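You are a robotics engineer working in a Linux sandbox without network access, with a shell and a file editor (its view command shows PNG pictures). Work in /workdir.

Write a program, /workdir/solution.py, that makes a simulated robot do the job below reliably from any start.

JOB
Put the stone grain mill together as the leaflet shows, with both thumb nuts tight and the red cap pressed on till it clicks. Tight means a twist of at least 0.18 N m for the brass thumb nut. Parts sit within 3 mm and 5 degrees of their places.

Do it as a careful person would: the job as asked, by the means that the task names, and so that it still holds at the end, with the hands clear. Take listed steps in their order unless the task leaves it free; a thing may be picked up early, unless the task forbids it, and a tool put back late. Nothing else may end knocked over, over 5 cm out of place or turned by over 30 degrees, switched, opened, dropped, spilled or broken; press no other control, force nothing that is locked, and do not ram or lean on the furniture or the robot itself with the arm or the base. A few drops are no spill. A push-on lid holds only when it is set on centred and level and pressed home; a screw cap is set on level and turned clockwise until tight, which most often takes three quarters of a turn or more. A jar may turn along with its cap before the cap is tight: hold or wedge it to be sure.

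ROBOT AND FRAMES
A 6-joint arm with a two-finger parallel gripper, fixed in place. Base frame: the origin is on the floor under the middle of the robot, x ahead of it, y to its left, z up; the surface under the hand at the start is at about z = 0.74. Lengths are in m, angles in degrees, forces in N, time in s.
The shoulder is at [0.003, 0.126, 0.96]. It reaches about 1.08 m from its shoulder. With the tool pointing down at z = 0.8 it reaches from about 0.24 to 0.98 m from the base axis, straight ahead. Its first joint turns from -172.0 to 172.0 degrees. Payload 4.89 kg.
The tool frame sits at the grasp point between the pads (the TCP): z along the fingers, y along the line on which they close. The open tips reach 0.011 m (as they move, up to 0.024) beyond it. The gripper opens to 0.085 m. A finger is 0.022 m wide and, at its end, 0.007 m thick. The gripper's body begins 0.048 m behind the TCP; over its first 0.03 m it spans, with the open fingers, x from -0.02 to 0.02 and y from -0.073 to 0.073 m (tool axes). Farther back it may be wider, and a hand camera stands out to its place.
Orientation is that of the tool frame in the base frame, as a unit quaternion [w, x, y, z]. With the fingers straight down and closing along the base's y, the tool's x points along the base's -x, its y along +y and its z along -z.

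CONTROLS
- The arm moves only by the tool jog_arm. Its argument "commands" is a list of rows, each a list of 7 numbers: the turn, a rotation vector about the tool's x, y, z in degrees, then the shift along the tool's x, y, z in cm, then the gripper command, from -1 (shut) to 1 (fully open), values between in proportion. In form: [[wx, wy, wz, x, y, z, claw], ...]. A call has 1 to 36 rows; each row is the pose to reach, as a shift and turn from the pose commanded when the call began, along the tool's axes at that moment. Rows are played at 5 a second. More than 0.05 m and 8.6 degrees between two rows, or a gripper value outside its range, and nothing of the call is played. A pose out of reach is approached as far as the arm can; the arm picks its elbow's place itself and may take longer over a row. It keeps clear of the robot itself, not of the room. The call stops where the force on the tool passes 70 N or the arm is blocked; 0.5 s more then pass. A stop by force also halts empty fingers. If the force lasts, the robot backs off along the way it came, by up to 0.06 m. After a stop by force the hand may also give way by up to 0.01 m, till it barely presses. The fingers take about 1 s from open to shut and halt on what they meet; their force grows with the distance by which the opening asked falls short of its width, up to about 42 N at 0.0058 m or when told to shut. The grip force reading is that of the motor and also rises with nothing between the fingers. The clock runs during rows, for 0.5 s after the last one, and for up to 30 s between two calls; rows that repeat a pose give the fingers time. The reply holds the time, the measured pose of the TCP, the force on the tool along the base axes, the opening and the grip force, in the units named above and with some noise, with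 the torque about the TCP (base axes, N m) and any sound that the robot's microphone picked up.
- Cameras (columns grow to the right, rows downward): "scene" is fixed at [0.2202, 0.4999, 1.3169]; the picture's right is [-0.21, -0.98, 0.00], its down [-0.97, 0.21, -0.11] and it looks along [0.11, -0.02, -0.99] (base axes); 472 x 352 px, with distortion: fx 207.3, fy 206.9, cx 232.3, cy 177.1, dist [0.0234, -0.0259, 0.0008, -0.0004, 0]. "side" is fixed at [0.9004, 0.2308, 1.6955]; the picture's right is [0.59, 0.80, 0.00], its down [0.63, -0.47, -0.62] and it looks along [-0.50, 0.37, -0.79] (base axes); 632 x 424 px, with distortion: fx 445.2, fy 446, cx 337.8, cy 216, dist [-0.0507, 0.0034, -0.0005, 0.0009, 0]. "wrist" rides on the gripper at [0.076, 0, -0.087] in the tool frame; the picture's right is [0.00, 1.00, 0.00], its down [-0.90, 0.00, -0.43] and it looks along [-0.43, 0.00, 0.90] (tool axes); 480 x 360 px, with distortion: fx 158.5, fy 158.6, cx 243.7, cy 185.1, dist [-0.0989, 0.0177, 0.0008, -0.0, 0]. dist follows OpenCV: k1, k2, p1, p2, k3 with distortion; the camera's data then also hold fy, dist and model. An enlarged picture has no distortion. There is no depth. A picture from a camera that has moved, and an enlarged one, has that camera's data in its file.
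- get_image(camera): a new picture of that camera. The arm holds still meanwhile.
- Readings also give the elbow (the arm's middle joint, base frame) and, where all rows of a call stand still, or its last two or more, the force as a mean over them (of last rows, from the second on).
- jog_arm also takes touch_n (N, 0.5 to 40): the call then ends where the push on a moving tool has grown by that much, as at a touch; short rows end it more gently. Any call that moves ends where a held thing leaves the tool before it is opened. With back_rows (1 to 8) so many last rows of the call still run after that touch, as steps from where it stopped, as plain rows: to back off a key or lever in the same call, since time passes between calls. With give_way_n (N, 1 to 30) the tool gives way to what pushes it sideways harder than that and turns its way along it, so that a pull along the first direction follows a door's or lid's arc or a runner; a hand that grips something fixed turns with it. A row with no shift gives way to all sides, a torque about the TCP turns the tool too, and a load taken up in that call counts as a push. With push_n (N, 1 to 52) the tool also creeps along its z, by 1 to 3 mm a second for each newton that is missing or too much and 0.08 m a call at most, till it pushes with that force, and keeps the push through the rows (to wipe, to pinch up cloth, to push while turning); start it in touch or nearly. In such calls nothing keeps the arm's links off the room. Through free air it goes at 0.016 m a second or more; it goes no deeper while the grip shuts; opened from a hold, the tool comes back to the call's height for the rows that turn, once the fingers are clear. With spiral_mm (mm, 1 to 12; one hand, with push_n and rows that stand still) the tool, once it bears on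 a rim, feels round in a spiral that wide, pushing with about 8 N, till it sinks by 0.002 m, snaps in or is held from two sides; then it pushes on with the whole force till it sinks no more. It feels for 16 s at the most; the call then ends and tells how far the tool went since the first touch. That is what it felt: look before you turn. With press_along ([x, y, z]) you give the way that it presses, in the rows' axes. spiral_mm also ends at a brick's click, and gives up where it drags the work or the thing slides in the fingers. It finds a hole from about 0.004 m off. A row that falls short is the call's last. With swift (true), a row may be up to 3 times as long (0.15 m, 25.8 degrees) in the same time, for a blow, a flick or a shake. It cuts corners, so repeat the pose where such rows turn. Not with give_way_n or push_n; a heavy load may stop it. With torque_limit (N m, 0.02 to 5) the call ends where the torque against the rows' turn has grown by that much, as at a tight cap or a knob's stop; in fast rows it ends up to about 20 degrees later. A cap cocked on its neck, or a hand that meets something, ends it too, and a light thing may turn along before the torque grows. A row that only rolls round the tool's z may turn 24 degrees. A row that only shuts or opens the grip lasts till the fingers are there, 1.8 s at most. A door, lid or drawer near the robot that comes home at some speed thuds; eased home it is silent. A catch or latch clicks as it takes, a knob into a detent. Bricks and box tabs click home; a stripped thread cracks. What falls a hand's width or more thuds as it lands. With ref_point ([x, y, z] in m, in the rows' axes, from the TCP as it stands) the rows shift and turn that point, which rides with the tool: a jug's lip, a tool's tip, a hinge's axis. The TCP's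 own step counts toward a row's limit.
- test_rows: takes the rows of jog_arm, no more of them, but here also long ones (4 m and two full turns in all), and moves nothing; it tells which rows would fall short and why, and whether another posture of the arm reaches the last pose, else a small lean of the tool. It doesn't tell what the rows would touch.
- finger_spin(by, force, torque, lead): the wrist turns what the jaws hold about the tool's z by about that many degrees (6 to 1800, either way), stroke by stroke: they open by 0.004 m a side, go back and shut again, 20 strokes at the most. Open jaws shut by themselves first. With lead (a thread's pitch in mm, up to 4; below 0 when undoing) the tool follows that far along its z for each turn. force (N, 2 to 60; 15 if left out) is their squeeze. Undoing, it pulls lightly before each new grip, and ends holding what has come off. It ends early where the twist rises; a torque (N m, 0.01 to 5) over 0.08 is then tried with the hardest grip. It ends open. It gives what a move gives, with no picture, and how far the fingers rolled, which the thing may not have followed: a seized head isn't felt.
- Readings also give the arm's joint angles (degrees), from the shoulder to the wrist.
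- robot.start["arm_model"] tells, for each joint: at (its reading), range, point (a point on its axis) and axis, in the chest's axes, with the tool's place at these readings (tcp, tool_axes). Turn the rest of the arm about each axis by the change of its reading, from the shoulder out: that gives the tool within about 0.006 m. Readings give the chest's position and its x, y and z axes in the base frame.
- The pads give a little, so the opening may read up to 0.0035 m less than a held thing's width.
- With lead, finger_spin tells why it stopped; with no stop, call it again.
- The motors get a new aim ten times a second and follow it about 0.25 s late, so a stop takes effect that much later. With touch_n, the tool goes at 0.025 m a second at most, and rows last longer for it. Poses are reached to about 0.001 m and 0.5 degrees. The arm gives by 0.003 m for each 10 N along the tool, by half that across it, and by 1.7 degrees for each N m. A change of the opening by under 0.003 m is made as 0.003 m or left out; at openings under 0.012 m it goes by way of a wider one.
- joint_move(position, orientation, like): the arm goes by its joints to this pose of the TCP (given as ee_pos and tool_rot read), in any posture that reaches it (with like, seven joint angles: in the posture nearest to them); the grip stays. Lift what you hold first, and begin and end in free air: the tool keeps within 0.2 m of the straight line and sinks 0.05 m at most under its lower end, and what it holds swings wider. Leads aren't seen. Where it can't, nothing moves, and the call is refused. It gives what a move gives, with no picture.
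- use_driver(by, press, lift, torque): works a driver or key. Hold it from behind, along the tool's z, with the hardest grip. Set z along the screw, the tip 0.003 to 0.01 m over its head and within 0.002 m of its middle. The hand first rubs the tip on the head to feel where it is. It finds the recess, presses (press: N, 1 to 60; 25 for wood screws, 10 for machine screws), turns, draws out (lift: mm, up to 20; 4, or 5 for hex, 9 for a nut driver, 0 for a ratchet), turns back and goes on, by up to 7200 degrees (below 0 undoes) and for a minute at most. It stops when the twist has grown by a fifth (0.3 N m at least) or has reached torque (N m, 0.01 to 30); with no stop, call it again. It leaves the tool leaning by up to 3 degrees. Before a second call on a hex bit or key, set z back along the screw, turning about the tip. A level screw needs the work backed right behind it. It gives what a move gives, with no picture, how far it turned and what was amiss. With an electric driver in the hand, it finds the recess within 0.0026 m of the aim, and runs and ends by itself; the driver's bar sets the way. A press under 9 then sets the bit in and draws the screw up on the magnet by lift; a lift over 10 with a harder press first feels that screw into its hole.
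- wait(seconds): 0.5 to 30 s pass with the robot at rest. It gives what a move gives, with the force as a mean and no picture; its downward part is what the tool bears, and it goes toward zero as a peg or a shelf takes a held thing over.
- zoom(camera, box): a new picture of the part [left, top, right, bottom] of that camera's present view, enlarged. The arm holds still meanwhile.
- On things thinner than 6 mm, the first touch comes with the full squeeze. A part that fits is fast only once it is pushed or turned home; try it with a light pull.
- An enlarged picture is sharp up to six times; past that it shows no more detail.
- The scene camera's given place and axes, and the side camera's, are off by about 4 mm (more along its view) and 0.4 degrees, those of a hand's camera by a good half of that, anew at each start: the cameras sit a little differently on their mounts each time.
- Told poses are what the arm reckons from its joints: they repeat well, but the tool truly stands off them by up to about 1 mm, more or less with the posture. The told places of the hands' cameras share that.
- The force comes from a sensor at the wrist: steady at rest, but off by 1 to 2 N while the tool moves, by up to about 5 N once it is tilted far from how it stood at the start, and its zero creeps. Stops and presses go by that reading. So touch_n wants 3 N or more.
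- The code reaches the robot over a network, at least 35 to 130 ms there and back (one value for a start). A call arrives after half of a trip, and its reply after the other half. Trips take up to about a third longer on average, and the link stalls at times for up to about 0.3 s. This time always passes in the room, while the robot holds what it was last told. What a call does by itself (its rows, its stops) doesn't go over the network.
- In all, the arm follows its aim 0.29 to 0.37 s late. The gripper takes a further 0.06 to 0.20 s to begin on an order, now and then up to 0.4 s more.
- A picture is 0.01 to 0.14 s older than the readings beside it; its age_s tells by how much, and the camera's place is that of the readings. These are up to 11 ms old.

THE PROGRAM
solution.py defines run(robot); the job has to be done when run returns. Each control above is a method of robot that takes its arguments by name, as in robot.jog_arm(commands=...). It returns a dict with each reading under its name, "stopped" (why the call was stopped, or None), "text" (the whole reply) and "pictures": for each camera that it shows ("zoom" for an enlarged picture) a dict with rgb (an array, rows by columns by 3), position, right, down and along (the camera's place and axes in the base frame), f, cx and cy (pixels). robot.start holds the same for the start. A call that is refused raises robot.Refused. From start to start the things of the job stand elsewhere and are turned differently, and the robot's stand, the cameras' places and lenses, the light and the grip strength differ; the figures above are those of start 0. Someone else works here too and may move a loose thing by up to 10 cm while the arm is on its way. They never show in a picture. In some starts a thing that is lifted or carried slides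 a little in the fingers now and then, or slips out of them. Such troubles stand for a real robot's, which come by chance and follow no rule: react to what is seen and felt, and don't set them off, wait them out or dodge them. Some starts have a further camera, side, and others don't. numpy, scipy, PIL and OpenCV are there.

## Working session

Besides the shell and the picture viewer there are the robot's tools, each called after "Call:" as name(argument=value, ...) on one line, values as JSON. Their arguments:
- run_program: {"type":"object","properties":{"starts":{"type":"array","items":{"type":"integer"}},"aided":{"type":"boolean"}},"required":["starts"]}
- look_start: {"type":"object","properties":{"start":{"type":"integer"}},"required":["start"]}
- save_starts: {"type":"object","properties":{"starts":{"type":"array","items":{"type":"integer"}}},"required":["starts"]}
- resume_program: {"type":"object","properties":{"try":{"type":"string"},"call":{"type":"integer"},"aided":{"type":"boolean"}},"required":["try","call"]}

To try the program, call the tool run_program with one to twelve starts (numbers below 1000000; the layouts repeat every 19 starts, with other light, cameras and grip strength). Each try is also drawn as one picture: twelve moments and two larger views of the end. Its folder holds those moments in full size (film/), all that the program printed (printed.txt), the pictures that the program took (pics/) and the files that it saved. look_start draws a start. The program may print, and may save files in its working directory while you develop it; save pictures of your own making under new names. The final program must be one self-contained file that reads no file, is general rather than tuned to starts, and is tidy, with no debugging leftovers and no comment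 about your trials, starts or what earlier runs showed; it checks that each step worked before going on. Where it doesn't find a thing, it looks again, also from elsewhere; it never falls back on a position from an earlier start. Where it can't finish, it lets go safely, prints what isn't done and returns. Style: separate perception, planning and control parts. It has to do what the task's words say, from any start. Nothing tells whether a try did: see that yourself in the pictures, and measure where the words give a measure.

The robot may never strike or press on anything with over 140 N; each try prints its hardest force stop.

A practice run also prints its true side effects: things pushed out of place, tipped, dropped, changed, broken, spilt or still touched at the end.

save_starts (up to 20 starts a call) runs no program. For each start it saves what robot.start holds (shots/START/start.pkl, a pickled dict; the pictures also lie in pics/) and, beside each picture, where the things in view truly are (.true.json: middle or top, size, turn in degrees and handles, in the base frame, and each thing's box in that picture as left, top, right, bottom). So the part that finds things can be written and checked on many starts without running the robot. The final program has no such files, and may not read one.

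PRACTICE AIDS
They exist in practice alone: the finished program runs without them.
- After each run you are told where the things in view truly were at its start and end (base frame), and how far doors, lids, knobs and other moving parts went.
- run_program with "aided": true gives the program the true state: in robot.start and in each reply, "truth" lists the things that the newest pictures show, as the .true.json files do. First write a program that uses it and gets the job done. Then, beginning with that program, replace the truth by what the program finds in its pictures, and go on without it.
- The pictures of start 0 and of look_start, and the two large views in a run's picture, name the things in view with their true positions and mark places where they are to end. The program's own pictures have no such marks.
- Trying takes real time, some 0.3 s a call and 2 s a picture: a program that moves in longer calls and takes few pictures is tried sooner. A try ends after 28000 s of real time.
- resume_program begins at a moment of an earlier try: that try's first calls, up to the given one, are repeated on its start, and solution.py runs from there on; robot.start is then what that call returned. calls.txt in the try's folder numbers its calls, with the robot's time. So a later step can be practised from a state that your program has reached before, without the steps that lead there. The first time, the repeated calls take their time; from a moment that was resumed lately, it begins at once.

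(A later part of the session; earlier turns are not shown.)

```bash
cd /workdir && cat src/c_vision.py src/d_search.py
```

```text
# ======================================================================================
# Perception: fitting a shape's edges to pictures
# ======================================================================================

class Camera:
    """What all views share: the camera's true place relative to its told place, and the colour of the board."""

    SPREAD = np.array([3 * MM] * 3 + [0.3 * DEGREE] * 3)

    def __init__(self):
        self.correction = SAME
        self.board_colour = np.array([165.0, 140.0, 105.0])


def tint(colours):
    """Brightness, redness and yellowness, as logarithms."""
    return (np.log(colours + 8) @ np.array([[1 / 3, 1, 0], [1 / 3, -1, 1], [1 / 3, 0, -1]])).astype(np.float32)


def camera_pose(picture):
    pose = shift(*picture["position"])
    pose[:3, :3] = Rotation.from_matrix(np.c_[picture["right"], picture["down"], picture["along"]]).as_matrix()
    return pose


class View:
    """One undistorted picture, the place it was taken from, and the (body, pose) pairs that the arm held before it."""

    def __init__(self, picture, camera, blockers=()):
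        self.told, self.camera, self.blockers = camera_pose(picture), camera, list(blockers)
        self.lens = np.array([[picture["f"], 0, picture["cx"]],
                              [0, picture.get("fy", picture["f"]), picture["cy"]], [0, 0, 1]])
        self.rgb = picture["rgb"].astype(np.float32)

    @property
    def pose(self):
        return self.told @ self.camera.correction

    @property
    def eye(self):
        return self.pose[:3, 3]

    @cached_property
    def slopes(self):
        """The picture's structure tensor (xx, xy, yy), as contrast per pixel."""
        smooth = cv2.GaussianBlur(self.rgb, (0, 0), 0.9)
        level = cv2.GaussianBlur(self.rgb.mean(axis=2), (0, 0), 2.5)[..., None] + 25
        dx, dy = (cv2.Sobel(smooth, cv2.CV_32F, *order, scale=1 / 8) / level for order in ((1, 0), (0, 1)))
        return np.dstack([(dx * dx).sum(axis=2), (dx * dy).sum(axis=2), (dy * dy).sum(axis=2)])

    @cached_property
    def _tints(self):
        return tint(cv2.GaussianBlur(self.rgb, (0, 0), 1.2))

    def tints(self, pixels=None):
        """The tints of the picture, or of some pixels in it, relative to the board's."""
        return (self._tints if pixels is None else self.sample(pixels, self._tints)) - tint(self.camera.board_colour)

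    def pixels(self, points, pose=None):
        local = carry(inv(self.pose if pose is None else pose), points) @ self.lens.T
        return local[..., :2] / np.maximum(local[..., 2:], 1e-3)

    def scale(self, point):
        """Pixels to the metre at a point."""
        return self.lens[0, 0] / max(carry(inv(self.pose), point)[2], 0.02)

    def sample(self, pixels, image=None):
        flat = pixels.reshape(len(pixels), -1, 2).astype(np.float32)
        values = cv2.remap(self.rgb if image is None else image, flat, None, cv2.INTER_LINEAR,
                           borderMode=cv2.BORDER_REPLICATE)
        return values.reshape(*pixels.shape[:-1], -1)

    def shows(self, points, blockers=()):
        """Which points are in the picture and not hidden."""
        pixels = self.pixels(points)
        shown = ((pixels >= 3) & (pixels < np.array(self.rgb.shape[1::-1]) - 4)).all(axis=-1)
        for body, pose in [*blockers, *self.blockers]:
            if shown.any():
                back = inv(pose)
                shown[shown] = ~body.hides(carry(back, points[shown]), carry(back, self.eye))
        return shown


def edge_likeness(tensor, normal):
    """From 0 to 1: how plainly a structure tensor shows an edge with the given normal."""
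    x, y = normal[..., 0], normal[..., 1]
    across = tensor[..., 0] * x * x + 2 * tensor[..., 1] * x * y + tensor[..., 2] * y * y
    contrast = np.sqrt(np.maximum(across - 3 * (tensor[..., 0] + tensor[..., 2] - across), 0))
    return contrast / (contrast + 0.05)


class Sighting:
    """The edge points of a model that one view should show, and where it does show them."""

    def __init__(self, view, model, pose, others=()):
        points, tangents = model.edges_from(carry(inv(pose), view.eye))
        shown = view.shows(carry(pose, points), [(model.body, pose), *others])
        self.view, self.points, self.tangents = view, points[shown], tangents[shown]
        self.found = self.normals = self.weights = None
        self.scale = view.scale(carry(pose, self.points.mean(axis=0) if shown.any() else model.body.middle))

    def __len__(self):
        return len(self.points)

    def expected(self, pose):
        pixels = self.view.pixels(carry(pose, self.points))
        along = unit(self.view.pixels(carry(pose, self.points + 0.1 * MM * self.tangents)) - pixels)
        return pixels, np.c_[-along[:, 1], along[:, 0]]

    def slide(self, pose, reach):
        """Match the outline as a whole, moved about the picture by up to `reach` metres."""
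        pixels, normals = self.expected(pose)
        span = reach * self.scale
        moves = grid(*[spaced(-span, span, max(1.0, span / 24))] * 2)
        some = slice(None, None, len(self) // 250 + 1)
        tensors = self.view.sample(pixels[some, None] + moves, self.view.slopes)
        scores = edge_likeness(tensors, normals[some, None]).mean(axis=0)
        best = moves[np.argmax(scores * (1 - 0.15 * np.sum(moves ** 2, axis=1) / span ** 2))]
        self.found, self.normals, self.weights = pixels + best, normals, np.ones(len(self))

    def seek(self, pose, span):
        """Match each point with the plainest edge within about `span` pixels across it."""
        pixels, normals = self.expected(pose)
        across = np.arange(-np.ceil(span) - 4, np.ceil(span) + 4.1, 0.5)
        width = np.clip(0.5 * MM * self.scale, 1, 3)
        along = np.linspace(-width, width, 5)[:, None, None] * np.c_[normals[:, 1], -normals[:, 0]]
        lines = pixels[:, None] + across[:, None] * normals[:, None]
        profiles = np.mean([self.view.sample(lines + offset[:, None]) for offset in along], axis=0)
        contrast = norm(gaussian_filter1d(profiles, 1.6, axis=1, order=1), axis=2) * 2
        contrast /= profiles.mean(axis=(1, 2))[:, None] + 25
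        peaks = (contrast >= np.roll(contrast, 1, 1)) & (contrast > np.roll(contrast, -1, 1))
        peaks &= np.abs(across) < span + 1.5
        best = np.argmax(peaks * np.sqrt(contrast) * np.exp(-0.5 * (across / span) ** 2), axis=1)
        rows = np.arange(len(self))
        left, middle, right = (contrast[rows, np.clip(best + k, 0, len(across) - 1)] for k in (-1, 0, 1))
        offsets = across[best] + 0.25 * (right - left) / np.maximum(2 * middle - left - right, 1e-9)
        self.weights = peaks[rows, best] * middle ** 2 / (middle ** 2 + 0.04 ** 2)
        self.found, self.normals = pixels + np.where(self.weights > 0, offsets, 0)[:, None] * normals, normals

    def misses(self, pose, seen_from=None):
        return np.sum((self.view.pixels(carry(pose, self.points), seen_from) - self.found) * self.normals, axis=1)

    def common_errors(self):
        """How the misses change with errors that the whole outline shares: two small shifts and a swelling."""
        offsets = self.found - self.found.mean(axis=0)
        swelling = np.sum(offsets * self.normals, axis=1) / norm(offsets, axis=1).mean()
        return np.vstack([0.08 * self.normals.T, 0.15 * swelling]) * MM * self.scale

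    def support(self, pose):
        """For each point, from 0 to 1: how well the picture bears it out."""
        pixels, normals = self.expected(pose)
        across = np.array([-1, -0.5, 0, 0.5, 1])[:, None] * max(0.7, 0.3 * MM * self.scale)
        tensors = self.view.sample(pixels[:, None] + across * normals[:, None], self.view.slopes)
        return edge_likeness(tensors, normals[:, None]).max(axis=1)


def leeway(x, y, z, roll, pitch, yaw):
    """How far a pose may be off: three shifts in mm and three turns in degrees."""
    return np.array([x * MM, y * MM, z * MM, roll * DEGREE, pitch * DEGREE, yaw * DEGREE]) + 1e-7


def adjust(sightings, pose, belief, spread, pivot, tolerance, camera):
    """Weighted least squares for a pose, and for the camera's correction if a camera is given."""
    probes = [nudge(step) for step in np.eye(6) * 1e-5]
    spread = np.r_[spread, camera.SPREAD] if camera else spread
    for _ in range(3):
        frame = pose @ pivot
        strayed = step_between(belief @ pivot, frame)
        if camera:
            strayed = np.r_[strayed, step_between(SAME, camera.correction)]
        matrix, vector = np.diag(spread ** -2.0), -strayed / spread ** 2
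        for sighting in sightings:
            misses = sighting.misses(pose)
            moved = [sighting.misses(frame @ probe @ inv(pivot)) for probe in probes]
            if camera:
                moved += [sighting.misses(pose, sighting.view.pose @ probe) for probe in probes]
            slopes, common = (np.array(moved) - misses) / 1e-5, sighting.common_errors()
            weights = sighting.weights / (1 + (misses / tolerance) ** 2) ** 2 * min(1, 60 / len(sighting)) / 0.5 ** 2
            shared = np.linalg.solve((common * weights) @ common.T + np.eye(3), common * weights)
            gains = slopes * weights - (slopes * weights) @ common.T @ shared
            matrix += gains @ slopes.T
            vector -= gains @ misses
        step = np.linalg.solve(matrix, vector)
        pose = frame @ nudge(step[:6]) @ inv(pivot)
        if camera:
            camera.correction = camera.correction @ nudge(step[6:])
    return pose


def fit(model, pose, views, spread, reach=0.0, pivot=SAME, others=(), camera=None, belief=None):
    """The pose near the given one that best explains the views, and its support from 0 to 1.

    The pose strays from the belief (by default the given pose) by about `spread`, in the frame `pivot` of the model.
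    The outline is first sought within `reach` metres. `others` are (body, pose) pairs that may hide it.
    The support is NaN where the views show too little of the model.
    """
    belief = pose if belief is None else belief

    def sight():
        return [seen for seen in (Sighting(view, model, pose, others) for view in views) if len(seen) >= 12]

    if reach:
        sightings = sight()
        for sighting in sightings:
            sighting.slide(pose, reach)
        pose = adjust(sightings, pose, belief, spread, pivot, 50.0, camera)
    sightings = sight()
    if not sightings:
        return pose, np.nan
    for span in (4.0, 3.0, 2.0, 1.5, 1.5):
        for sighting in sightings:
            sighting.seek(pose, span)
        pose = adjust(sightings, pose, belief, spread, pivot, span, camera)
    return pose, float(np.concatenate([sighting.support(pose) for sighting in sightings]).mean())


# ======================================================================================
# Perception: searching pictures for shapes that rest on level ground
# ======================================================================================

# Middle and spread of brightness, redness and yellowness, as in View.tints.
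PAINTS = {
    "beech": ((-0.2, 0.12, 0.15), (0.25, 0.055, 0.08)),
    "black": ((-0.88, -0.06, -0.17), (0.25, 0.06, 0.08)),
    "board": ((0.0, 0.0, 0.0), (0.25, 0.05, 0.06)),
    "brass": ((-0.4, 0.12, 0.49), (0.35, 0.09, 0.13)),
    "bronze": ((-0.5, 0.2, 0.31), (0.35, 0.07, 0.11)),
    "copper": ((-0.85, 0.46, 0.1), (0.3, 0.16, 0.1)),
    "mirror": ((-0.3, 0.05, 0.0), (0.4, 0.1, 0.13)),
    "paper": ((0.05, -0.09, -0.17), (0.25, 0.05, 0.04)),
    "red": ((-0.55, 0.69, -0.08), (0.25, 0.16, 0.07)),
    "steel": ((0.0, -0.1, -0.19), (0.35, 0.06, 0.07)),
    "stone": ((-0.03, -0.09, -0.17), (0.25, 0.04, 0.045)),
    "walnut": ((-0.75, 0.19, 0.02), (0.2, 0.07, 0.08)),
    "white": ((0.28, -0.11, -0.17), (0.14, 0.04, 0.04)),
}


def paint_likeness(tints, paint):
    middle, spread = np.array(PAINTS[paint], np.float32)
    return 1 / (1 + (np.sum(((tints - middle) / spread) ** 2, axis=-1) / 6) ** 2)


def paint_support(model, pose, views, others=()):
    """From 0 to 1: how well the views show the model's paints where the pose puts them."""
    likeness = [np.zeros(1)]
    for paint, points in model.dabs:
        points = carry(pose, points)
        for view in views:
            shown = points[view.shows(points, [(model.body, pose), *others])]
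            if len(shown):
                likeness.append(paint_likeness(view.tints(view.pixels(shown)), paint))
    return np.concatenate(likeness).mean()


@lru_cache(maxsize=None)
def outline_from_above(model, rest):
    """Points and directions of the edges that show from above when a model lies in one of its rests."""
    pose = model.rests[rest]
    points, tangents = model.edges_from(carry(inv(pose), 10 * UP))
    eyes = carry(inv(pose), np.array([[1, 0, 3], [0, 1, 3], [-1, 0, 3], [0, -1, 3]]))
    tangents = tangents @ pose[:3, :3].T
    shown = (np.sum([model.body.hides(points, eye) for eye in eyes], axis=0) <= 1) & (np.abs(tangents[:, 2]) < 0.9)
    some = np.flatnonzero(shown)[::shown.sum() // 100 + 1]
    return carry(pose, points[some]), np.arctan2(tangents[some, 1], tangents[some, 0])


@lru_cache(maxsize=None)
def paints_from_above(model, rest):
    """(paint, point) pairs on the faces that show from above when a model lies in one of its rests."""
    pose, dabs = model.rests[rest], []
    up = pose[2, :3]
    for solid in model.body.solids:
        if solid.paint in PAINTS:
            points = solid.skin(max(1.5 * MM, model.body.radius / 30))
            points = points[~model.body.hides(points, 10 * up) & (solid.distance(points + MM * up) > 0.5 * MM)]
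            for aside in np.vstack([pose[:2, :3], -pose[:2, :3]]) * 1.2 * MM:
                points = points[solid.crosses(points + aside + 0.01 * up, points + aside - 0.01 * up, 0)]
            some = np.random.default_rng(0).permutation(carry(pose, points))[:20]
            dabs += [(solid.paint, point) for point in some]
    return dabs


class Evidence:
    """Maps, over one view, of edges that run in given level directions and of paints."""

    DIRECTIONS = 8

    def __init__(self, view, blur):
        self.view, self.maps, self.blur = view, {}, blur
        rows, columns = view.rgb.shape[:2]
        self.pixels = grid(np.arange(columns), np.arange(rows)).reshape(rows, columns, 2).astype(np.float32)
        coarse = self.pixels[3::6, 3::6]
        rays = np.dstack([coarse, np.ones(coarse.shape[:2])]).reshape(-1, 3) @ inv(view.lens).T
        clear = view.shows(carry(view.pose, 0.25 * rays)).reshape(coarse.shape[:2]).astype(np.float32)
        self.maps["seen"] = cv2.resize(cv2.erode(clear, np.ones((3, 3))), (columns, rows))
        self.tints = view.tints()

    def __getitem__(self, key):
        if key not in self.maps:
            likeness = paint_likeness(self.tints, key) if key in PAINTS else self._edges(key)
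            self.maps[key] = likeness.astype(np.float32) * self.maps["seen"]
        return self.maps[key]

    def _edges(self, direction):
        angle = direction * np.pi / self.DIRECTIONS
        vanishing = self.view.lens @ self.view.pose[:3, :3].T @ [np.cos(angle), np.sin(angle), 0]
        along = unit(vanishing[:2] - self.pixels * vanishing[2])
        likeness = edge_likeness(self.view.slopes, along[..., ::-1] * [-1, 1])
        return cv2.dilate(likeness.astype(np.float32), np.ones((self.blur, self.blur)))


class Mosaic:
    """The evidence of several views, laid over each other on level grids above a patch of ground."""

    def __init__(self, views, low, high, ground, cell=2 * MM):
        self.low, self.ground, self.cell, self.layers = np.array(low), ground, cell, {}
        self.size = np.ceil((np.array(high) - low) / cell).astype(int)
        blurs = [cell * view.lens[0, 0] / (view.eye[2] - ground) for view in views]
        self.evidence = [Evidence(view, 2 * max(1, round(blur / 2)) + 1) for view, blur in zip(views, blurs)]

    def _total(self, key, level):
        corner = shift(*self.low, self.ground + 2 * self.cell * level)
        total = np.zeros(self.size[::-1], np.float32)
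        for evidence in self.evidence:
            onto = evidence.view.lens @ (inv(evidence.view.pose) @ corner)[:3, [0, 1, 3]] * [self.cell, self.cell, 1]
            total += cv2.warpPerspective(evidence[key], onto, tuple(self.size), flags=cv2.WARP_INVERSE_MAP | 1)
        return total

    def _layer(self, key, height):
        level = round(height / (2 * self.cell))
        if ("seen", level) not in self.layers:
            self.layers["seen", level] = self._total("seen", level) + 0.3
        if (key, level) not in self.layers:
            self.layers[key, level] = (self._total(key, level) + 0.05) / self.layers["seen", level]
        return self.layers[key, level]

    def _mean(self, keys, points):
        """For each cell, the mean evidence at the points as they lie around it."""
        total = np.zeros(self.size[::-1], np.float32)
        for key, point in zip(keys, points):
            x, y = np.clip(np.round(point[:2] / self.cell).astype(int), 1 - self.size, self.size - 1)
            total[max(-y, 0):self.size[1] - max(y, 0), max(-x, 0):self.size[0] - max(x, 0)] += \
                self._layer(key, point[2])[max(y, 0):self.size[1] + min(y, 0), max(x, 0):self.size[0] + min(x, 0)]
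        return total / len(points) if len(points) else total + 1

    def likely_poses(self, model, rest, count, yaws=None):
        """The poses in which a model in one of its rests agrees best with the evidence."""
        points, angles = outline_from_above(model, rest)
        dabs = paints_from_above(model, rest)
        middle = points.mean(axis=0) * [1, 1, 0]
        period = model.period if np.allclose(np.abs(model.rests[rest][2, 2]), 1) else 360
        gap = min(1.8 * self.cell / norm((points - middle)[:, :2], axis=1).max() / DEGREE, 10)
        peaks = []
        for yaw in spaced(*(yaws or (0, period)), gap):
            pose = turn("z", yaw) @ shift(*-middle)
            directions = np.round((angles / np.pi + yaw / 180) * Evidence.DIRECTIONS).astype(int) % Evidence.DIRECTIONS
            scores = self._mean(directions, carry(pose, points))
            scores *= self._mean([paint for paint, _ in dabs], [carry(pose, point) for _, point in dabs]) + 0.1
            for _ in range(count):
                _, score, _, cell = cv2.minMaxLoc(scores)
                cv2.circle(scores, cell, 5, 0, -1)
                peaks.append((score, shift(*self.low + self.cell * np.array(cell), self.ground) @ pose))
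        poses = []
        for _, pose in sorted(peaks, key=lambda peak: -peak[0]):
            placed = carry(pose, points)
            twins = [other @ turn("z", angle) for other in poses for angle in range(0, 360, period or 360)]
            if all(norm(placed - carry(twin, points), axis=1).mean() > 6 * self.cell for twin in twins):
                poses.append(pose)
                if len(poses) == count:
                    break
        return [pose @ model.rests[rest] for pose in poses]
```

```bash
cd /workdir && cat src/e_scene.py src/f_kinematics.py
```

```text
# ======================================================================================
# Perception: what stands where
# ======================================================================================

class Thing:
    """Something in the room. Its pose is kept relative to what bears it: the room (None), the stand or the arm."""

    def __init__(self, model):
        self.model, self.local, self.bearer, self.missing = model, None, None, True

    @property
    def pose(self):
        return self.local if self.bearer is None else self.bearer.pose @ self.local

    @property
    def middle(self):
        return carry(self.pose, self.model.body.middle)

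    def put(self, pose, bearer=None):
        self.local, self.bearer, self.missing = pose if bearer is None else inv(bearer.pose) @ pose, bearer, False


def solids_of(things):
    return [(thing.model.body, thing.pose) for thing in things]


class Find(namedtuple("Find", "model pose edges paint shown")):
    """A fitted pose, how well the pictures bear out its edges and its paints, and what share of it they show."""

    @property
    def sure(self):
        return self.edges > 0.5 and self.paint > 0.25 and self.shown > 0.2

    @property
    def score(self):
        return np.nan_to_num(self.edges) + 0.3 * self.paint


def best_of(finds):
    return max(finds, key=lambda find: find.score)


def examine(model, pose, views, spreads, reach=0.0, pivot=None, others=(), belief=None):
    """Fit a model with the first of the spreads, or with a later, looser one that does clearly better."""
    pivot = shift(*model.body.middle) if pivot is None else pivot
    best, support = None, np.nan
    for spread in spreads:
        fitted, edges = fit(model, pose, views, spread, reach, pivot, others, belief=belief)
        if best is None or edges > support + 0.025:
            best, support = fitted, edges
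    shown = max(len(Sighting(view, model, best, others)) for view in views) / sum(len(edge[0]) for edge in model.edges)
    return Find(model, best, support, paint_support(model, best, views, others), shown)


# Turns by which a part may be mistaken from afar.
LOOKALIKES = {SPINDLE: (22, 45, 67), RUNNER: range(15, 180, 15)}


class Scene:
    """The things of the job, as last seen."""

    RESTING = leeway(4, 4, 0.8, 0.3, 0.3, 5), leeway(4, 4, 4, 4, 4, 5)

    def __init__(self):
        self.camera = Camera()
        self.fixtures = self.board, self.table, self.leaflet = Thing(BOARD), Thing(TABLE), Thing(LEAFLET)
        self.board.local = shift(z=TABLE_HEIGHT + 11 * MM)
        self.stand, self.holder = Thing(STAND), Thing(HOLDER)
        self.parts = [Thing(model) for model in (DRAWER, BUSH, BED, SPINDLE, RING, RUNNER, CASING, HOPPER,
                                                 SLEEVE, SLEEVE, BRIDGE, NUT, NUT, CRANK, CAP)]

    @property
    def ground(self):
        return self.board.pose[2, 3]

    @property
    def loose(self):
        """The things that stand by themselves, found or not."""
        return [thing for thing in (self.stand, self.holder, *self.parts) if thing.bearer is None]

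    @property
    def missing(self):
        return [thing for thing in self.loose if thing.missing]

    @property
    def mill(self):
        return [self.stand, *[part for part in self.parts if part.bearer is self.stand]]

    def standing(self, *without):
        """Everything with a known place that isn't in the hand."""
        return [thing for thing in (*self.fixtures, self.stand, self.holder, *self.parts)
                if not thing.missing and thing.bearer in (None, self.stand) and thing not in without]

    def hiding(self, *without):
        return solids_of(self.standing(self.board, self.table, *without))

    def find_board(self, views, base):
        """Look for the board all round the robot's base. Its y is made to point away from the robot."""
        mosaic = Mosaic(views, base[:2] - 1.1, base[:2] + 1.1, self.ground, cell=6 * MM)
        find = best_of([examine(BOARD, pose, views, [leeway(10, 10, 3, 0, 0, 3)], 10 * MM)
                        for pose in mosaic.likely_poses(BOARD, 0, 4)])
        if find.edges > 0.45 and find.paint > 0.3:
            self._set_board(max(BOARD.turned(find.pose), key=lambda pose: pose[:3, 1] @ (pose[:3, 3] - base)))

    def _set_board(self, pose):
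        self.board.put(pose)
        self.table.put(pose)

    def refit_board(self, views, z_spread):
        """Correct the board's pose, and take its colour as the measure for all others."""
        self._set_board(fit(BOARD, self.board.pose, views, leeway(8, 8, z_spread, 0, 0, 2), 10 * MM)[0])
        points = carry(self.board.pose, grid(spaced(-0.4, 0.4, 0.02), spaced(-0.15, 0.15, 0.02), [0]))
        colours = [view.sample(view.pixels(points))[view.shows(points)] for view in views]
        self.camera.board_colour = np.median(np.vstack(colours), axis=0)

    def find_leaflet(self, views):
        behind, yaw = carry(self.board.pose, np.array([0, 0.3, -7 * MM])), heading(self.board.pose)
        mosaic = Mosaic(views, behind[:2] - 0.7, behind[:2] + 0.7, behind[2], cell=5 * MM)
        find = best_of([examine(LEAFLET, pose, views, [leeway(12, 12, 2, 0, 0, 5)], 15 * MM)
                        for pose in mosaic.likely_poses(LEAFLET, 0, 12, (yaw - 40, yaw + 40))])
        if find.edges > 0.6:
            self.leaflet.put(find.pose)

    def calibrate(self, views):
        """Find the camera's true place, the stand's front and the board's height from views all round the stand."""
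        for reach in (8 * MM, 0.0):
            pose, _ = fit(STAND, self.stand.pose, views, leeway(6, 6, 6, 0.1, 0.1, 2), reach, camera=self.camera)
            find = best_of([examine(STAND, pose @ turn("z", yaw), views, [leeway(2, 2, 2, 0.1, 0.1, 1)])
                            for yaw in (0, 180)])
            self.stand.put(find.pose)
        if find.sure:
            self._set_board(shift(z=find.pose[2, 3] - self.ground) @ self.board.pose)
        self.stand.missing = not find.sure

    def search(self, views, things, near=None):
        """Look for missing things near a point, or all over the board."""
        corners = carry(self.board.pose, grid([-0.48, 0.48], [-0.22, 0.26], [0])) if near is None else [near - 0.2, near + 0.2]
        mosaic = Mosaic(views, np.min(corners, axis=0)[:2], np.max(corners, axis=0)[:2], self.ground)
        others, finds = self.hiding(self.holder), []
        for model in dict.fromkeys(thing.model for thing in things):
            poses = [pose for rest in range(len(model.rests)) for pose in mosaic.likely_poses(model, rest, 5)]
            if model is SPINDLE and not self.holder.missing:
                poses = [self.holder.pose @ shift(z=4 * MM) @ turn("z", yaw) for yaw in (0, 22, 45, 67)]
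            finds += [examine(model, pose, views, self.RESTING, 4 * MM, others=others) for pose in poses]
        for find in sorted(finds, key=lambda find: -find.score):
            wanted = [thing for thing in things if thing.missing and thing.model is find.model]
            if wanted and find.sure and self._has_room(find):
                wanted[0].put(find.pose)

    def _has_room(self, find):
        """Whether a find is clear of the things already known; the holder's holes may take a part."""
        points = carry(find.pose, find.model.body.skin(5 * MM))
        known = self.hiding(self.holder) if find.model in (SPINDLE, CRANK) else self.hiding()
        return all(np.mean(body.distance(points, MM, pose) < 0) < 0.03 and
                   norm(carry(pose, body.middle) - points.mean(axis=0)) > 8 * MM for body, pose in known)

    def confirm(self, thing, views, reach=6 * MM):
        """Correct the pose of a loose thing from new views; it counts as missing if they show it elsewhere."""
        others = self.hiding(thing, self.holder)
        find = examine(thing.model, thing.pose, views, self.RESTING, reach, others=others)
        find = best_of([find, *[examine(thing.model, find.pose @ about(thing.model.body.middle, turn("z", yaw)), views,
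                                        self.RESTING, others=others) for yaw in LOOKALIKES.get(thing.model, ())]])
        if find.sure:
            thing.put(find.pose)
        thing.missing = not find.sure
        return find.sure

    def review(self, view, around):
        """Mark as missing the loose things near a point that the view should show plainly, and doesn't."""
        for thing in self.loose:
            if not thing.missing and norm((thing.middle - around)[:2]) < 0.22 and thing is not self.holder:
                find = examine(thing.model, thing.pose, [view], [leeway(2, 2, 1, 0.3, 0.3, 2)], 3 * MM,
                               others=self.hiding(thing, self.holder))
                thing.missing = find.shown > 0.4 and (find.edges < 0.42 or find.paint < 0.15)

    def confirm_mill(self, wide, close, guide):
        """Correct the stand's pose from wide views, then the pose of the guiding part from close ones."""
        stand = self.stand
        find = examine(STAND, stand.pose, wide + close, [leeway(3, 3, 1, 0.05, 0.05, 2)], others=self.hiding(stand))
        if not find.edges > 0.45:
            find = examine(STAND, stand.pose, wide, [leeway(6, 6, 1, 0.05, 0.05, 4)], 12 * MM, others=self.hiding(stand))
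        stand.missing = not find.edges > 0.4
        if stand.missing:
            return False
        stand.put(find.pose)
        if guide is not stand:
            spread = leeway(0.3, 0.3, 0.7, 1, 1, 4) if guide.model is SPINDLE else leeway(0.7, 0.7, 0.5, 0.1, 0.1, 0)
            find = examine(guide.model, guide.pose, close, [spread], 4 * MM, SAME, self.hiding(guide))
            if find.edges > 0.4:
                guide.put(find.pose, stand)
        return True
# ======================================================================================
# Planning: the arm's joints and what the arm has to keep clear of
# ======================================================================================

class Kinematics:
    """The arm's joints: the base turn, three parallel joints, and the two joints of the wrist."""

    COMFORT = np.array([[-100, 118], [-50, 100], [14, 152], [45, 225], [25, 155], [-168, 168]])
    # The robot's mast stands behind the arm: base turns, and how far the upper arm may lean back at them.
    MAST = (20, 26, 70, 100, 118), (-50, -13, -12, -3, 5)

    def __init__(self, start):
        model = start["arm_model"]
        used = [0, 1, 3, 4, 5, 6]
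        points, axes = np.array(model["point"])[used], np.array(model["axis"])[used]
        self.root = points[0] + np.array(start["chest position"])
        self.upper, self.fore = norm(np.cross(np.diff(points[1:4], axis=0), axes[1]), axis=1)
        self.wrist = abs((points[5] - points[4]) @ axes[4])
        self.aside = (points[4] - points[0]) @ axes[1]
        self.tool = (np.array(model["tcp"]) - points[4]) @ axes[5]

    @staticmethod
    def _axes(base):
        zero = np.zeros_like(base)
        return np.stack([np.cos(base), np.sin(base), zero], -1), np.stack([-np.sin(base), np.cos(base), zero], -1)

    def chain(self, joints):
        """Tool poses, and points along the forearm and wrist, for rows of joint angles."""
        base, lift, elbow, pitch, swing, roll = np.transpose(joints) * DEGREE
        out, side = self._axes(base)

        def leaning(angle):
            return np.sin(angle)[:, None] * out + np.cos(angle)[:, None] * UP

        links = [self.root + self.upper * leaning(lift) + share * self.fore * leaning(lift + elbow)
                 for share in np.linspace(0, 1, 7)]
        links += [links[-1] + share * self.aside * side for share in (0.5, 1, 1.2)]
        link = leaning(lift + elbow - pitch + np.pi / 2)
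        links += [links[-2] + share * self.wrist * link for share in (0.5, 1)]
        z = np.cos(swing)[:, None] * side + np.sin(swing)[:, None] * leaning(lift + elbow - pitch + np.pi)
        x = -np.cos(roll)[:, None] * link - np.sin(roll)[:, None] * np.cross(z, link)
        poses = np.tile(SAME, (len(base), 1, 1))
        poses[:, :3] = np.stack([x, np.cross(z, x), z, links[-1] + self.tool * z], -1)
        return poses, np.stack(links, 1)

    def solve(self, poses):
        """Joint angles (elbow up) for a stack of tool poses; NaN where out of reach."""
        poses = np.asarray(poses)
        x, z = poses[:, :3, 0], poses[:, :3, 2]
        centre = poses[:, :3, 3] - self.tool * z - self.root
        with np.errstate(invalid="ignore"):
            base = np.arctan2(centre[:, 1], centre[:, 0]) - np.arcsin(self.aside / norm(centre[:, :2], axis=1))
            out, side = self._axes(base)
            swing = np.arccos(np.sum(z * side, axis=1))
            slope = np.pi / 2 - np.arctan2(np.sum(z * out, axis=1), -z[:, 2])
            link = np.sin(slope)[:, None] * out + np.cos(slope)[:, None] * UP
            centre = centre - self.wrist * link
            ahead, above = np.sum(centre * out, axis=1), centre[:, 2]
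            squares = ahead ** 2 + above ** 2 - self.upper ** 2 - self.fore ** 2
            elbow = np.arccos(squares / (2 * self.upper * self.fore))
        lift = np.arctan2(ahead, above) - np.arctan2(self.fore * np.sin(elbow), self.upper + self.fore * np.cos(elbow))
        roll = np.arctan2(-np.sum(x * np.cross(z, link), axis=1), -np.sum(x * link, axis=1))
        return np.stack([base, lift, elbow, lift + elbow + np.pi / 2 - slope, swing, roll], -1) / DEGREE

    def strain(self, joints):
        """A cost for each row of joint angles: small in the middle of their ranges, infinite outside."""
        base, lift, elbow, pitch = joints.T[:4]
        tucked = 152 - 0.7 * (lift + elbow - pitch - 30) - elbow
        slack = np.c_[np.minimum(joints - self.COMFORT[:, 0], self.COMFORT[:, 1] - joints),
                      2 * (lift - np.interp(base, *self.MAST)), 2 * tucked]
        cost = 0.5 * np.sum(np.maximum(1 - slack / 20, 0) ** 2, axis=1)
        return np.where((slack >= 0).all(axis=1), cost, np.inf)

    def sweep(self, first, last):
        """Tool poses, close enough to be rows of a move, as the joints turn evenly from one pose to another."""
        ends = self.solve([first, last])
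        count = int(np.abs(ends[1] - ends[0]).max() / 7) + 1
        while True:
            poses = self.chain(np.linspace(*ends, count + 1))[0]
            steps = np.array([step_between(*pair) for pair in zip(poses, poses[1:])])
            excess = max(norm(steps[:, :3], axis=1).max() / 0.025, norm(steps[:, 3:], axis=1).max() / (7.5 * DEGREE))
            if excess <= 1:
                return list(poses[1:])
            count = int(count * excess) + 1


AMPLE = 10 * MM


def gaps_to(things, points, margins):
    """For each set of points and each thing: how far the points stay beyond their margins, up to AMPLE."""
    gaps = np.full((len(points), len(things)), AMPLE)
    matters = np.max(margins) + AMPLE
    spread = components(SAME, points)
    low, high = spread.min(axis=2).T - matters, spread.max(axis=2).T + matters
    for index, (body, pose) in enumerate(solids_of(things)):
        middle, half = carry(pose, body.middle), np.abs(pose[:3, :3]) @ (body.high - body.middle)
        near = ((low < middle + half) & (high > middle - half)).all(axis=1)
        if near.any():
            gaps[near, index] = np.minimum((body.distance(points[near], matters, pose) - margins).min(axis=1), AMPLE)
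    return gaps


@lru_cache(maxsize=100)
def hand_probes(opening):
    """Points on the hand, denser towards the fingertips, and the margin that each has to keep."""
    body = hand_body(opening)
    fine, coarse = body.skin(4 * MM), body.skin(11 * MM)
    points = np.vstack([fine[fine[:, 2] > 0], coarse[coarse[:, 2] <= 0]])
    return points, 0.5 * MM + 0.03 * (body.high[2] - points[:, 2] - 10 * MM).clip(0)
```

```bash
cd /workdir && cat src/g_planner.py src/h_arm.py
```

```text
# ======================================================================================
# Planning: the leaflet's steps, and how to hold each part and get it to its place
# ======================================================================================

class Step(namedtuple("Step", "model x y z entry guide drop", defaults=(STAND, 0))):
    """One step of the leaflet, in mm in the stand's frame: the part and its place, the height at which it first
    meets the mill, the part that guides it there, and how far above its place it has to be let go."""

    @property
    def place(self):
        return shift(self.x * MM, self.y * MM, self.z * MM)

    @property
    def focus(self):
        """The middle of what has to be seen to line the part up."""
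        heights = {DRAWER: 40, BUSH: PLATE, BED: PLATE, SPINDLE: 73, CASING: PLATE, HOPPER: 119, BRIDGE: POST_TOP}
        return np.array([self.x, -70 if self.model is DRAWER else 0, heights.get(self.model, self.entry - 10)]) * MM

    @property
    def radius(self):
        return {DRAWER: 60, BUSH: 40, BED: 60, CASING: 70, HOPPER: 65, BRIDGE: 85}.get(self.model, 25) * MM


SPINDLE_TOP = 222
STEPS = (
    Step(DRAWER, 0, -25, 8, PLATE),
    Step(BUSH, 0, 0, 48, PLATE),
    Step(BED, 0, 0, 62, 74),
    Step(SPINDLE, 0, 0, 54, 82, BUSH),
    Step(RING, 0, 0, 74, SPINDLE_TOP, SPINDLE, 9.5),
    Step(RUNNER, 0, 0, 83, SPINDLE_TOP, SPINDLE),
    Step(CASING, 0, 0, 62, SPINDLE_TOP),
    Step(HOPPER, 0, 0, 115, SPINDLE_TOP, CASING),
    *[Step(SLEEVE, x, 0, 122, POST_TOP) for x in POSTS],
    Step(BRIDGE, 0, 0, 172, SPINDLE_TOP),
    *[Step(NUT, x, 0, 184, POST_TOP) for x in POSTS],
    Step(CRANK, 0, 0, 184, SPINDLE_TOP, SPINDLE),
    Step(CAP, 0, 0, 212, SPINDLE_TOP, SPINDLE),
)
DRAWER_LET_GO, DRAWER_CLEAR = 37 * MM, 94 * MM


class Hold:
    """Where the pads take a part, in mm in its frame: from above and closing along y, but turned by yaw and roll.

    Their corners may reach `depth` below the centre and, for a part that lies on its side, `aside` beside it.
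    """

    def __init__(self, x, y, z, width, depth, yaw=0, roll=0, aside=None, cost=0.0):
        self.at = shift(x * MM, y * MM, z * MM) @ turn("z", yaw) @ turn("x", roll)
        self.width, self.depth, self.aside, self.cost = width * MM, depth * MM, aside and aside * MM, cost
        self.wide = min(self.width + 13 * MM, OPEN)
        self.loose = min(self.width + 9 * MM, OPEN)

    def grips(self, lean):
        """The two tool poses, in the part's frame, that take it with a lean about the line of closing."""
        sin, cos = abs(np.sin(lean * DEGREE)), np.cos(lean * DEGREE)
        across = np.linspace(-1, 1, 45) * PAD_HALF_WIDTH
        inset = (self.depth - sin * (PAD_HALF_WIDTH - across)) / cos
        if self.aside:
            inset = np.minimum(inset, (self.aside - cos * (PAD_HALF_WIDTH + across)) / sin)
        best = np.argmax(np.minimum(inset, PAD_HALF_WIDTH - np.abs(across)) - 0.01 * np.abs(across))
        anchor = shift(np.sign(lean) * across[best], 0, inset[best] - tip_reach(self.width))
        return [self.at @ turn("z", yaw) @ turn("y", 180 + lean) @ anchor for yaw in (0, 180)]

    def centred(self, pose, tool):
        """The pose that a part takes as the fingers close on it, when it had the given one."""
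        off = carry(inv(tool), carry(pose, self.at[:3, 3]))[1]
        return shift(*-off * tool[:3, 1]) @ pose

    @property
    def leans(self):
        return (35, -35, 45, -45, 55, -55) if self.aside else (0, 8, -8, 16, -16, 25, -25, 32, -38, 40, 48)


HOLDS = {
    STAND: [Hold(x, 0, 108, 17.8, 12, yaw) for x in POSTS for yaw in (0, 90)],
    DRAWER: [Hold(0, -31, 24, 67.4, 14, yaw=90)],
    BUSH: [Hold(0, 0, 20.5, 28, 5)],
    BED: [Hold(0, 0, 12, 59.6, 6.5), *[Hold(0, 0, 12, 71.6, 6.5, yaw, cost=0.1) for yaw in (90, 55, 125)]],
    SPINDLE: [Hold(0, 0, 145, 9.8, 14)],
    RING: [Hold(0, 0, 6.2, 24.8, 4.8)],
    RUNNER: [Hold(0, 0, 26, 29.2, 6.5, yaw) for yaw in (0, 45, 90, 135)],
    CASING: [Hold(0, 44.75, 50, 10, 8)],
    HOPPER: [Hold(0, 49, 47, 3, 6)],
    SLEEVE: [Hold(0, 0, 41, 17.8, 9)],
    BRIDGE: [Hold(0, 0, 7, 28, 5)],
    NUT: [Hold(0, 0, 10, 27.6, 5)],
    CRANK: [Hold(24, 0, 24, 12.8, 2.5), Hold(89, 0, 50, 25.1, 14, yaw=90, aside=11, cost=0.3),
            *[Hold(x, 0, 24.1, 6.3, 8, roll=roll, cost=x / 500) for x in (55, 35) for roll in (90, -90)]],
    CAP: [Hold(0, 0, 8, 23.8, 5)],
}

# The poses in which a part may be let go, the shifts from there that lead back out into free air,
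# and the things that the part has to keep off on that way.
Seat = namedtuple("Seat", "poses way avoid")
# A tool pose, its cost, and the loose parts that stand in its way.
Reach = namedtuple("Reach", "cost tool blockers")
Transfer = namedtuple("Transfer", "cost hold tool blockers")
OUT_OF_REACH = Reach(np.inf, None, [])


def upwards(height):
    return [z * UP for z in spaced(0, height, 25 * MM)]


class Planner:
    """Chooses grips, places and routes that the arm can reach and that keep clear of the scene."""

    HOVER, FLIGHT = 50 * MM, 90 * MM

    def __init__(self, kinematics, scene):
        self.kinematics, self.scene = kinematics, scene

    def seat(self, step, guide=None):
        """The seat for a step; if a guide other than the stand is given, right on the axis of its top."""
        place = self.scene.stand.pose @ step.place
        if guide and guide.model is not STAND:
            top = carry(guide.pose, guide.model.height * UP)
            place = shift(*top[:2], place[2, 3]) @ turn("z", heading(place))
            if guide.model is SPINDLE:
                place = place @ turn("z", (heading(guide.pose) - heading(place) + 45) % 90 - 45)
        avoid = self.scene.standing(self.scene.board, *self.scene.mill)
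        if step.model is DRAWER:
            way = [out * -place[:3, 1] for out in spaced(0, DRAWER_CLEAR - DRAWER_LET_GO, 25 * MM)]
            way += [way[-1] + self.HOVER * UP]
            return Seat([place @ shift(0, -DRAWER_LET_GO, 0.8 * MM)], way, avoid)
        rise = (step.entry + 10 - step.z - step.drop) * MM
        return Seat(step.model.turned(place @ shift(z=step.drop * MM)), upwards(rise), avoid)

    def _best(self, tools, way, checks):
        """The best of some tool poses. Each check names points on the tool, their margins and things to keep off."""
        tools = np.array([tool for tool in tools if abs(tool[2, 1]) < 0.25 and tool[2, 2] < -0.5])
        if not len(tools):
            return OUT_OF_REACH
        poses = np.array([shift(*offset) @ tools for offset in way]).swapaxes(0, 1)
        joints = self.kinematics.solve(poses.reshape(-1, 4, 4)).reshape(len(tools), len(way), 6)
        costs = self.kinematics.strain(joints.reshape(-1, 6)).reshape(len(tools), -1).max(axis=1)
        best = OUT_OF_REACH
        for index in np.argsort(costs + 1e-4 * np.abs(joints[:, 0, 5])):
            cost, blockers = costs[index], []
            links = self.kinematics.chain(joints[index])[1], 65 * MM, self.scene.standing()
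            for points, margins, things in [*checks, links]:
                if not cost < best.cost - 0.01:
                    break
                points = points if points.ndim == 3 else carry(poses[index], points)
                gaps = gaps_to(things, points, margins).min(axis=0)
                blockers += [thing for thing, gap in zip(things, gaps) if gap < 0 and thing not in blockers]
                cost += 0.3 * np.sum((1 - gaps / AMPLE).clip(0, 1.2) ** 2) + 2 * np.sum(gaps < 0)
                if any(thing.bearer or thing not in self.scene.parts for thing in blockers):
                    cost = np.inf
            if cost < best.cost - 0.01:
                best = Reach(cost, tools[index], blockers)
        return best

    def taking(self, thing, hold, grip):
        others = self.scene.standing(thing)
        return self._best([pose @ grip for pose in thing.model.turned(thing.pose)], upwards(self.HOVER),
                          [(*hand_probes(hold.width), others), (*hand_probes(hold.wide), others)])

    def giving(self, thing, hold, grip, seat):
        others = self.scene.standing(thing)
        part = carry(inv(grip), thing.model.body.skin(6 * MM)), 2 * MM, [t for t in seat.avoid if t is not thing]
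        return self._best([pose @ grip for pose in seat.poses], seat.way,
                          [(*hand_probes(hold.width), others), (*hand_probes(hold.loose), others), part])

    def transfer(self, thing, seat):
        """The best way to take a thing so that it can be put in the seat; None if there is none."""
        options = [(hold.cost + max(lean / 100, -lean / 50), hold, lean)
                   for hold in HOLDS[thing.model] for lean in hold.leans]
        best = Transfer(np.inf, None, None, [])
        for penalty, hold, lean in sorted(options, key=lambda option: option[0]):
            for grip in hold.grips(lean)[:1 if thing.model.period < 360 and not hold.at[:2, 3].any() else 2]:
                points, _ = hand_probes(hold.loose)
                if penalty > best.cost or thing.model.body.distance(carry(grip, points)).min() < 0:
                    continue
                take = self.taking(thing, hold, grip)
                give = self.giving(thing, hold, grip, seat) if penalty + take.cost < best.cost else OUT_OF_REACH
                if penalty + take.cost + give.cost < best.cost:
                    best = Transfer(penalty + take.cost + give.cost, hold, take.tool, take.blockers + give.blockers)
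        return best if best.hold else None

    def pushing(self, step):
        """The tool pose in which the shut fingertips rest against the knob of the flour catcher when it is home."""
        knob = self.scene.stand.pose @ step.place @ shift(0, -62 * MM, 18.5 * MM)
        tools = [knob @ grip for grip in Hold(0, -11, 0, 0, 5, yaw=90).grips(0)]
        way = [out * -knob[:3, 1] + up * UP for out, up in ((0, 0), (DRAWER_LET_GO + 6 * MM, 0), (6 * MM, self.HOVER))]
        return self._best(tools, way, [(*hand_probes(0), self.scene.standing(self.scene.parts[0]))]).tool

    def parkings(self, thing):
        """Free places where a part may wait, the roomiest first."""
        scene, model = self.scene, thing.model
        avoid = scene.standing(scene.board, thing)
        if scene.parts[0].bearer is not scene.stand and model is not DRAWER:
            avoid.append(Thing(CORRIDOR))
            avoid[-1].put(scene.stand.pose)
        if model in (SPINDLE, CRANK):
            hole = scene.holder.pose @ (shift(z=4 * MM) if model is SPINDLE else shift(56.2 * MM, 0, 1.5 * MM))
            yield Seat([hole @ turn("z", yaw) for yaw in range(0, 360, 15)], upwards(30 * MM),
                       [other for other in avoid if other is not scene.holder])
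        if model is SPINDLE:
            return
        rests = model.rests[1:] if model is CRANK else model.rests[:1]
        inside = BOARD.body.high[:2] - 0.6 * model.body.radius - 10 * MM
        spots = carry(scene.board.pose, grid(spaced(-inside[0], inside[0], 0.02), spaced(-inside[1], inside[1], 0.02), [0]))
        room = np.min([body.distance(spots + 10 * MM * UP, 0.2, pose)
                       for body, pose in solids_of(other for other in avoid if other is not scene.table)], axis=0)
        merit = np.minimum(room - model.body.radius, 0.05) - 0.03 * norm(spots - thing.middle, axis=1)
        merit -= 0.15 * np.abs(norm((spots - self.kinematics.root)[:, :2], axis=1) - 0.58)
        for _ in range(8):
            spot = spots[np.argmax(merit)]
            merit[norm(spots - spot, axis=1) < 0.05] = -np.inf
            yield Seat([shift(*spot) @ turn("z", yaw) @ shift(*-carry(rest, model.body.middle) * [1, 1, 0]) @ rest
                        for rest in rests for yaw in range(0, 360, 15)], upwards(25 * MM), avoid)

    def detour(self, thing, goal=None):
        """A waiting place that a thing can be taken to and, if a goal is given, taken on from; None if there is none."""
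        goals = [goal, next(self.parkings(thing))] if thing.model is CRANK else [goal]
        for parking in self.parkings(thing):
            single = [parking._replace(poses=[pose]) for pose in parking.poses]
            for seat in single if goal and thing.model.period else [parking]:
                there = self.transfer(thing, seat)
                if there and not there.blockers and (not goal or self._leads_on(thing, seat.poses[0], goals)):
                    return seat
        return None

    def _leads_on(self, thing, pose, goals):
        here, thing.local = thing.local, pose
        onward = [self.transfer(thing, goal) for goal in goals]
        thing.local = here
        return any(transfer and transfer.cost < 2 for transfer in onward)

    def _probes(self, opening, held):
        points, margins = hand_probes(opening)
        if held:
            skin = carry(held.local, held.model.body.skin(8 * MM))
            points, margins = np.vstack([points, skin]), np.r_[margins, np.full(len(skin), MM)]
        return points, margins

    def _gaps(self, poses, probes):
        things = self.scene.standing()
        links = self.kinematics.chain(self.kinematics.solve(poses))[1]
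        return np.minimum(gaps_to(things, carry(poses, probes[0]), probes[1]), gaps_to(things, links, 65 * MM))

    def reachable(self, poses):
        return np.isfinite(self.kinematics.strain(self.kinematics.solve(poses)))

    def raised(self, pose, rise):
        """The pose higher up, and as much nearer or farther as the arm's reach asks; None if that's no help."""
        inwards = unit((self.kinematics.root - pose[:3, 3]) * [1, 1, 0])
        poses = np.array([shift(*rise * UP + pull * inwards) @ pose for pull in sorted(spaced(-0.3, 0.3, 0.015), key=abs)])
        return next(iter(poses[self.reachable(poses)]), None) if rise > 0 else pose

    def route(self, start, goal, opening, held):
        """Rows that lead from one tool pose to another clear of everything; None if no such way is found."""
        probes = self._probes(opening, held)
        ends = np.array([start, goal])
        if np.isnan(self.kinematics.solve(ends)).any():
            return None
        needed = np.minimum(self._gaps(ends, probes).min(axis=0), AMPLE) - 2 * MM
        lowest = carry(ends, probes[0])[..., 2].min(axis=1) - self.scene.ground
        near = norm((start - goal)[:2, 3]) < 0.12 and angle_between(start[:3, 0], goal[:3, 0]) < 30
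        for level in [-1, lowest.max()] * bool(near) + list(self.FLIGHT + 0.04 * np.arange(8)):
            vias = [start, self.raised(start, level - lowest[0]), self.raised(goal, level - lowest[1]), goal]
            if any(via is None for via in vias):
                continue
            legs = [self.kinematics.sweep(*pair) for pair in zip(vias, vias[1:]) if pair[0] is not pair[1]]
            poses = np.vstack(legs)
            if self.reachable(poses[1:]).all() and (self._gaps(poses, probes) > needed).all():
                return [row for leg in legs for row in leg + leg[-1:]]
        return None

    def viewpoint(self, target, height, way, down):
        """A tool pose from whose camera the target lies along about that way, with `down` down in the picture."""
        outwards = unit((target - self.kinematics.root) * [1, 1, 0])
        for pull in (0, 0.15, 0.3, 0.5, 0.75, 1.1):
            z = unit(way + pull * outwards)
            y = unit(np.cross(down, z))
            for roll in (0, 20, -20, 45, -45, 90, -90):
                pose = np.eye(4)
                pose[:3, :3] = np.c_[np.cross(y, z), y, z]
                pose = pose @ turn("z", roll) @ turn("y", 9)
                pose[:3, 3] = target + z * height / z[2] - pose[:3, :3] @ CAMERA_IN_HAND
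                if self.reachable([pose])[0]:
                    return pose
        return None

    def outlooks(self, tool, opening, held, thing, focus, radius):
        """Up to two poses near the tool's, turned like it and apart from each other, that show a thing round a focus."""
        offsets = np.array([[reach * np.cos(angle), reach * np.sin(angle), rise] for rise in (0.005, 0.04, 0.09, 0.17)
                            for reach, count in ((0, 1), (0.025, 8), (0.055, 8), (0.095, 8))
                            for angle in np.linspace(0, 2 * np.pi, count, endpoint=False)])
        poses = np.array([shift(*offset) @ tool for offset in offsets])
        usable = self.reachable(poses)
        usable[usable] = self._gaps(poses[usable], self._probes(opening, held)).min(axis=1, initial=AMPLE) > 3 * MM
        points = carry(thing.pose, np.vstack([edge[0] for edge in thing.model.edges]))
        points = points[norm(points - focus, axis=1) < radius][::2]
        merit = np.full(len(poses), -np.inf)
        for index in np.flatnonzero(usable):
            lens = poses[index] @ LENS
            bodies = [(hand_body(opening), poses[index]), *self.scene.hiding(self.scene.holder)]
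            bodies += [(held.model.body, poses[index] @ held.local)] if held else []
            hidden = np.any([body.hides(carry(inv(at), points), carry(inv(at), lens[:3, 3])) for body, at in bodies], axis=0)
            aside = angle_between(focus - lens[:3, 3], lens[:3, 2])
            merit[index] = 1 - hidden.mean() - 1.5 * norm(offsets[index]) - max(aside - 30, 0) / 30
        best = np.argmax(merit)
        sight = unit(focus - carry(poses[best], CAMERA_IN_HAND))
        second = merit + 6 * np.minimum(norm(np.cross(offsets - offsets[best], sight), axis=1), 0.045)
        return [poses[index] for index in dict.fromkeys((np.argmax(second), best)) if usable[index]]
# ======================================================================================
# Control: the arm and its camera
# ======================================================================================

class Arm:
    """Follows poses. It keeps the latest readings, the pose last commanded and the opening last asked."""

    # The smallest shift and turn that the arm makes along and about the tool's axes.
    NOTCH, TURN_NOTCH = 0.78 * MM, 0.45 * DEGREE

    def __init__(self, robot):
        self.robot, self.reading = robot, robot.start
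        self.aim, self.opening = self.pose, OPEN
        self.lens = robot.start["pictures"]["wrist"]
        self.mount = inv(self.pose) @ camera_pose(self.lens)

    @property
    def pose(self):
        pose = shift(*self.reading["ee_pos"])
        pose[:3, :3] = Rotation.from_quat(np.roll(self.reading["tool_rot"], -1)).as_matrix()
        return pose

    @property
    def width(self):
        return self.reading["grip_width"]

    @property
    def force(self):
        return np.array(self.reading.get("mean force", self.reading["ft_force"]))

    def _row(self, pose):
        step = step_between(self.aim, pose)
        return [*(step[3:] / DEGREE).tolist(), *(step[:3] * 100).tolist(), float(2 * self.opening / OPEN - 1)]

    def follow(self, poses, rest=2, **guard):
        """Move through the poses and rest there for some rows; False if the move was stopped on the way."""
        for first in range(0, len(poses), 36 - rest):
            rows = poses[first:first + 36 - rest]
            rows += rows[-1:] * (rest if first + len(rows) == len(poses) else 0)
            self.reading = self.robot.jog_arm(commands=[self._row(pose) for pose in rows], **guard)
            if self.reading["stopped"] or norm((self.pose - rows[-1])[:3, 3]) > 0.02:
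                self.aim = self.pose
                return False
            self.aim = rows[-1]
        return True

    def glide(self, goal, gap=0.03, **options):
        return self.follow(straight(self.aim, goal, gap), **options)

    def slide(self, offset, gap=15 * MM, **options):
        return self.glide(shift(*offset) @ self.aim, gap, **options)

    def trim(self, goal, point):
        """From very near the goal, bring a point that rides with the tool as close to its place as the arm can."""
        for may_turn in (True, False, False):
            turning = np.round(step_between(self.pose, goal)[3:] / self.TURN_NOTCH) * self.TURN_NOTCH * may_turn
            miss = carry(inv(self.pose) @ goal, point) - carry(nudge([0, 0, 0, *turning]), point)
            step = np.r_[np.round(miss / self.NOTCH) * self.NOTCH, turning]
            if not step.any():
                break
            self.follow([self.aim @ nudge(step)])
        self.aim = self.pose

    def set_opening(self, opening):
        if opening != self.opening:
            self.opening = opening
            self.follow([self.aim], rest=4)

    def spin(self, **turning):
        self.reading = self.robot.finger_spin(**turning)
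        self.aim, self.opening = self.pose, self.width
        return self.reading["text"]

    def picture(self, point, radius):
        """An enlarged picture from the hand's camera that takes in a ball around the point."""
        x, y, depth = carry(inv(self.pose @ self.mount), point)
        half = max(radius / max(depth, 0.03), 0.19) * np.array([4 / 3, 1])
        corners = np.array([x, y]) / max(depth, 0.03) + [-half, half]
        squares = np.minimum(np.sum(corners ** 2, axis=1, keepdims=True), 4)
        corners *= 1 + self.lens["dist"][0] * squares + self.lens["dist"][1] * squares ** 2
        low, high = corners * self.lens["f"] + [self.lens["cx"], self.lens["cy"]]
        size = np.array(self.lens["rgb"].shape[1::-1])
        span = np.minimum(high - low, size)
        low = np.clip(low, 0, size - span)
        return self.robot.zoom(camera="wrist", box=np.r_[low, low + span].astype(int).tolist())["pictures"]["zoom"]
```

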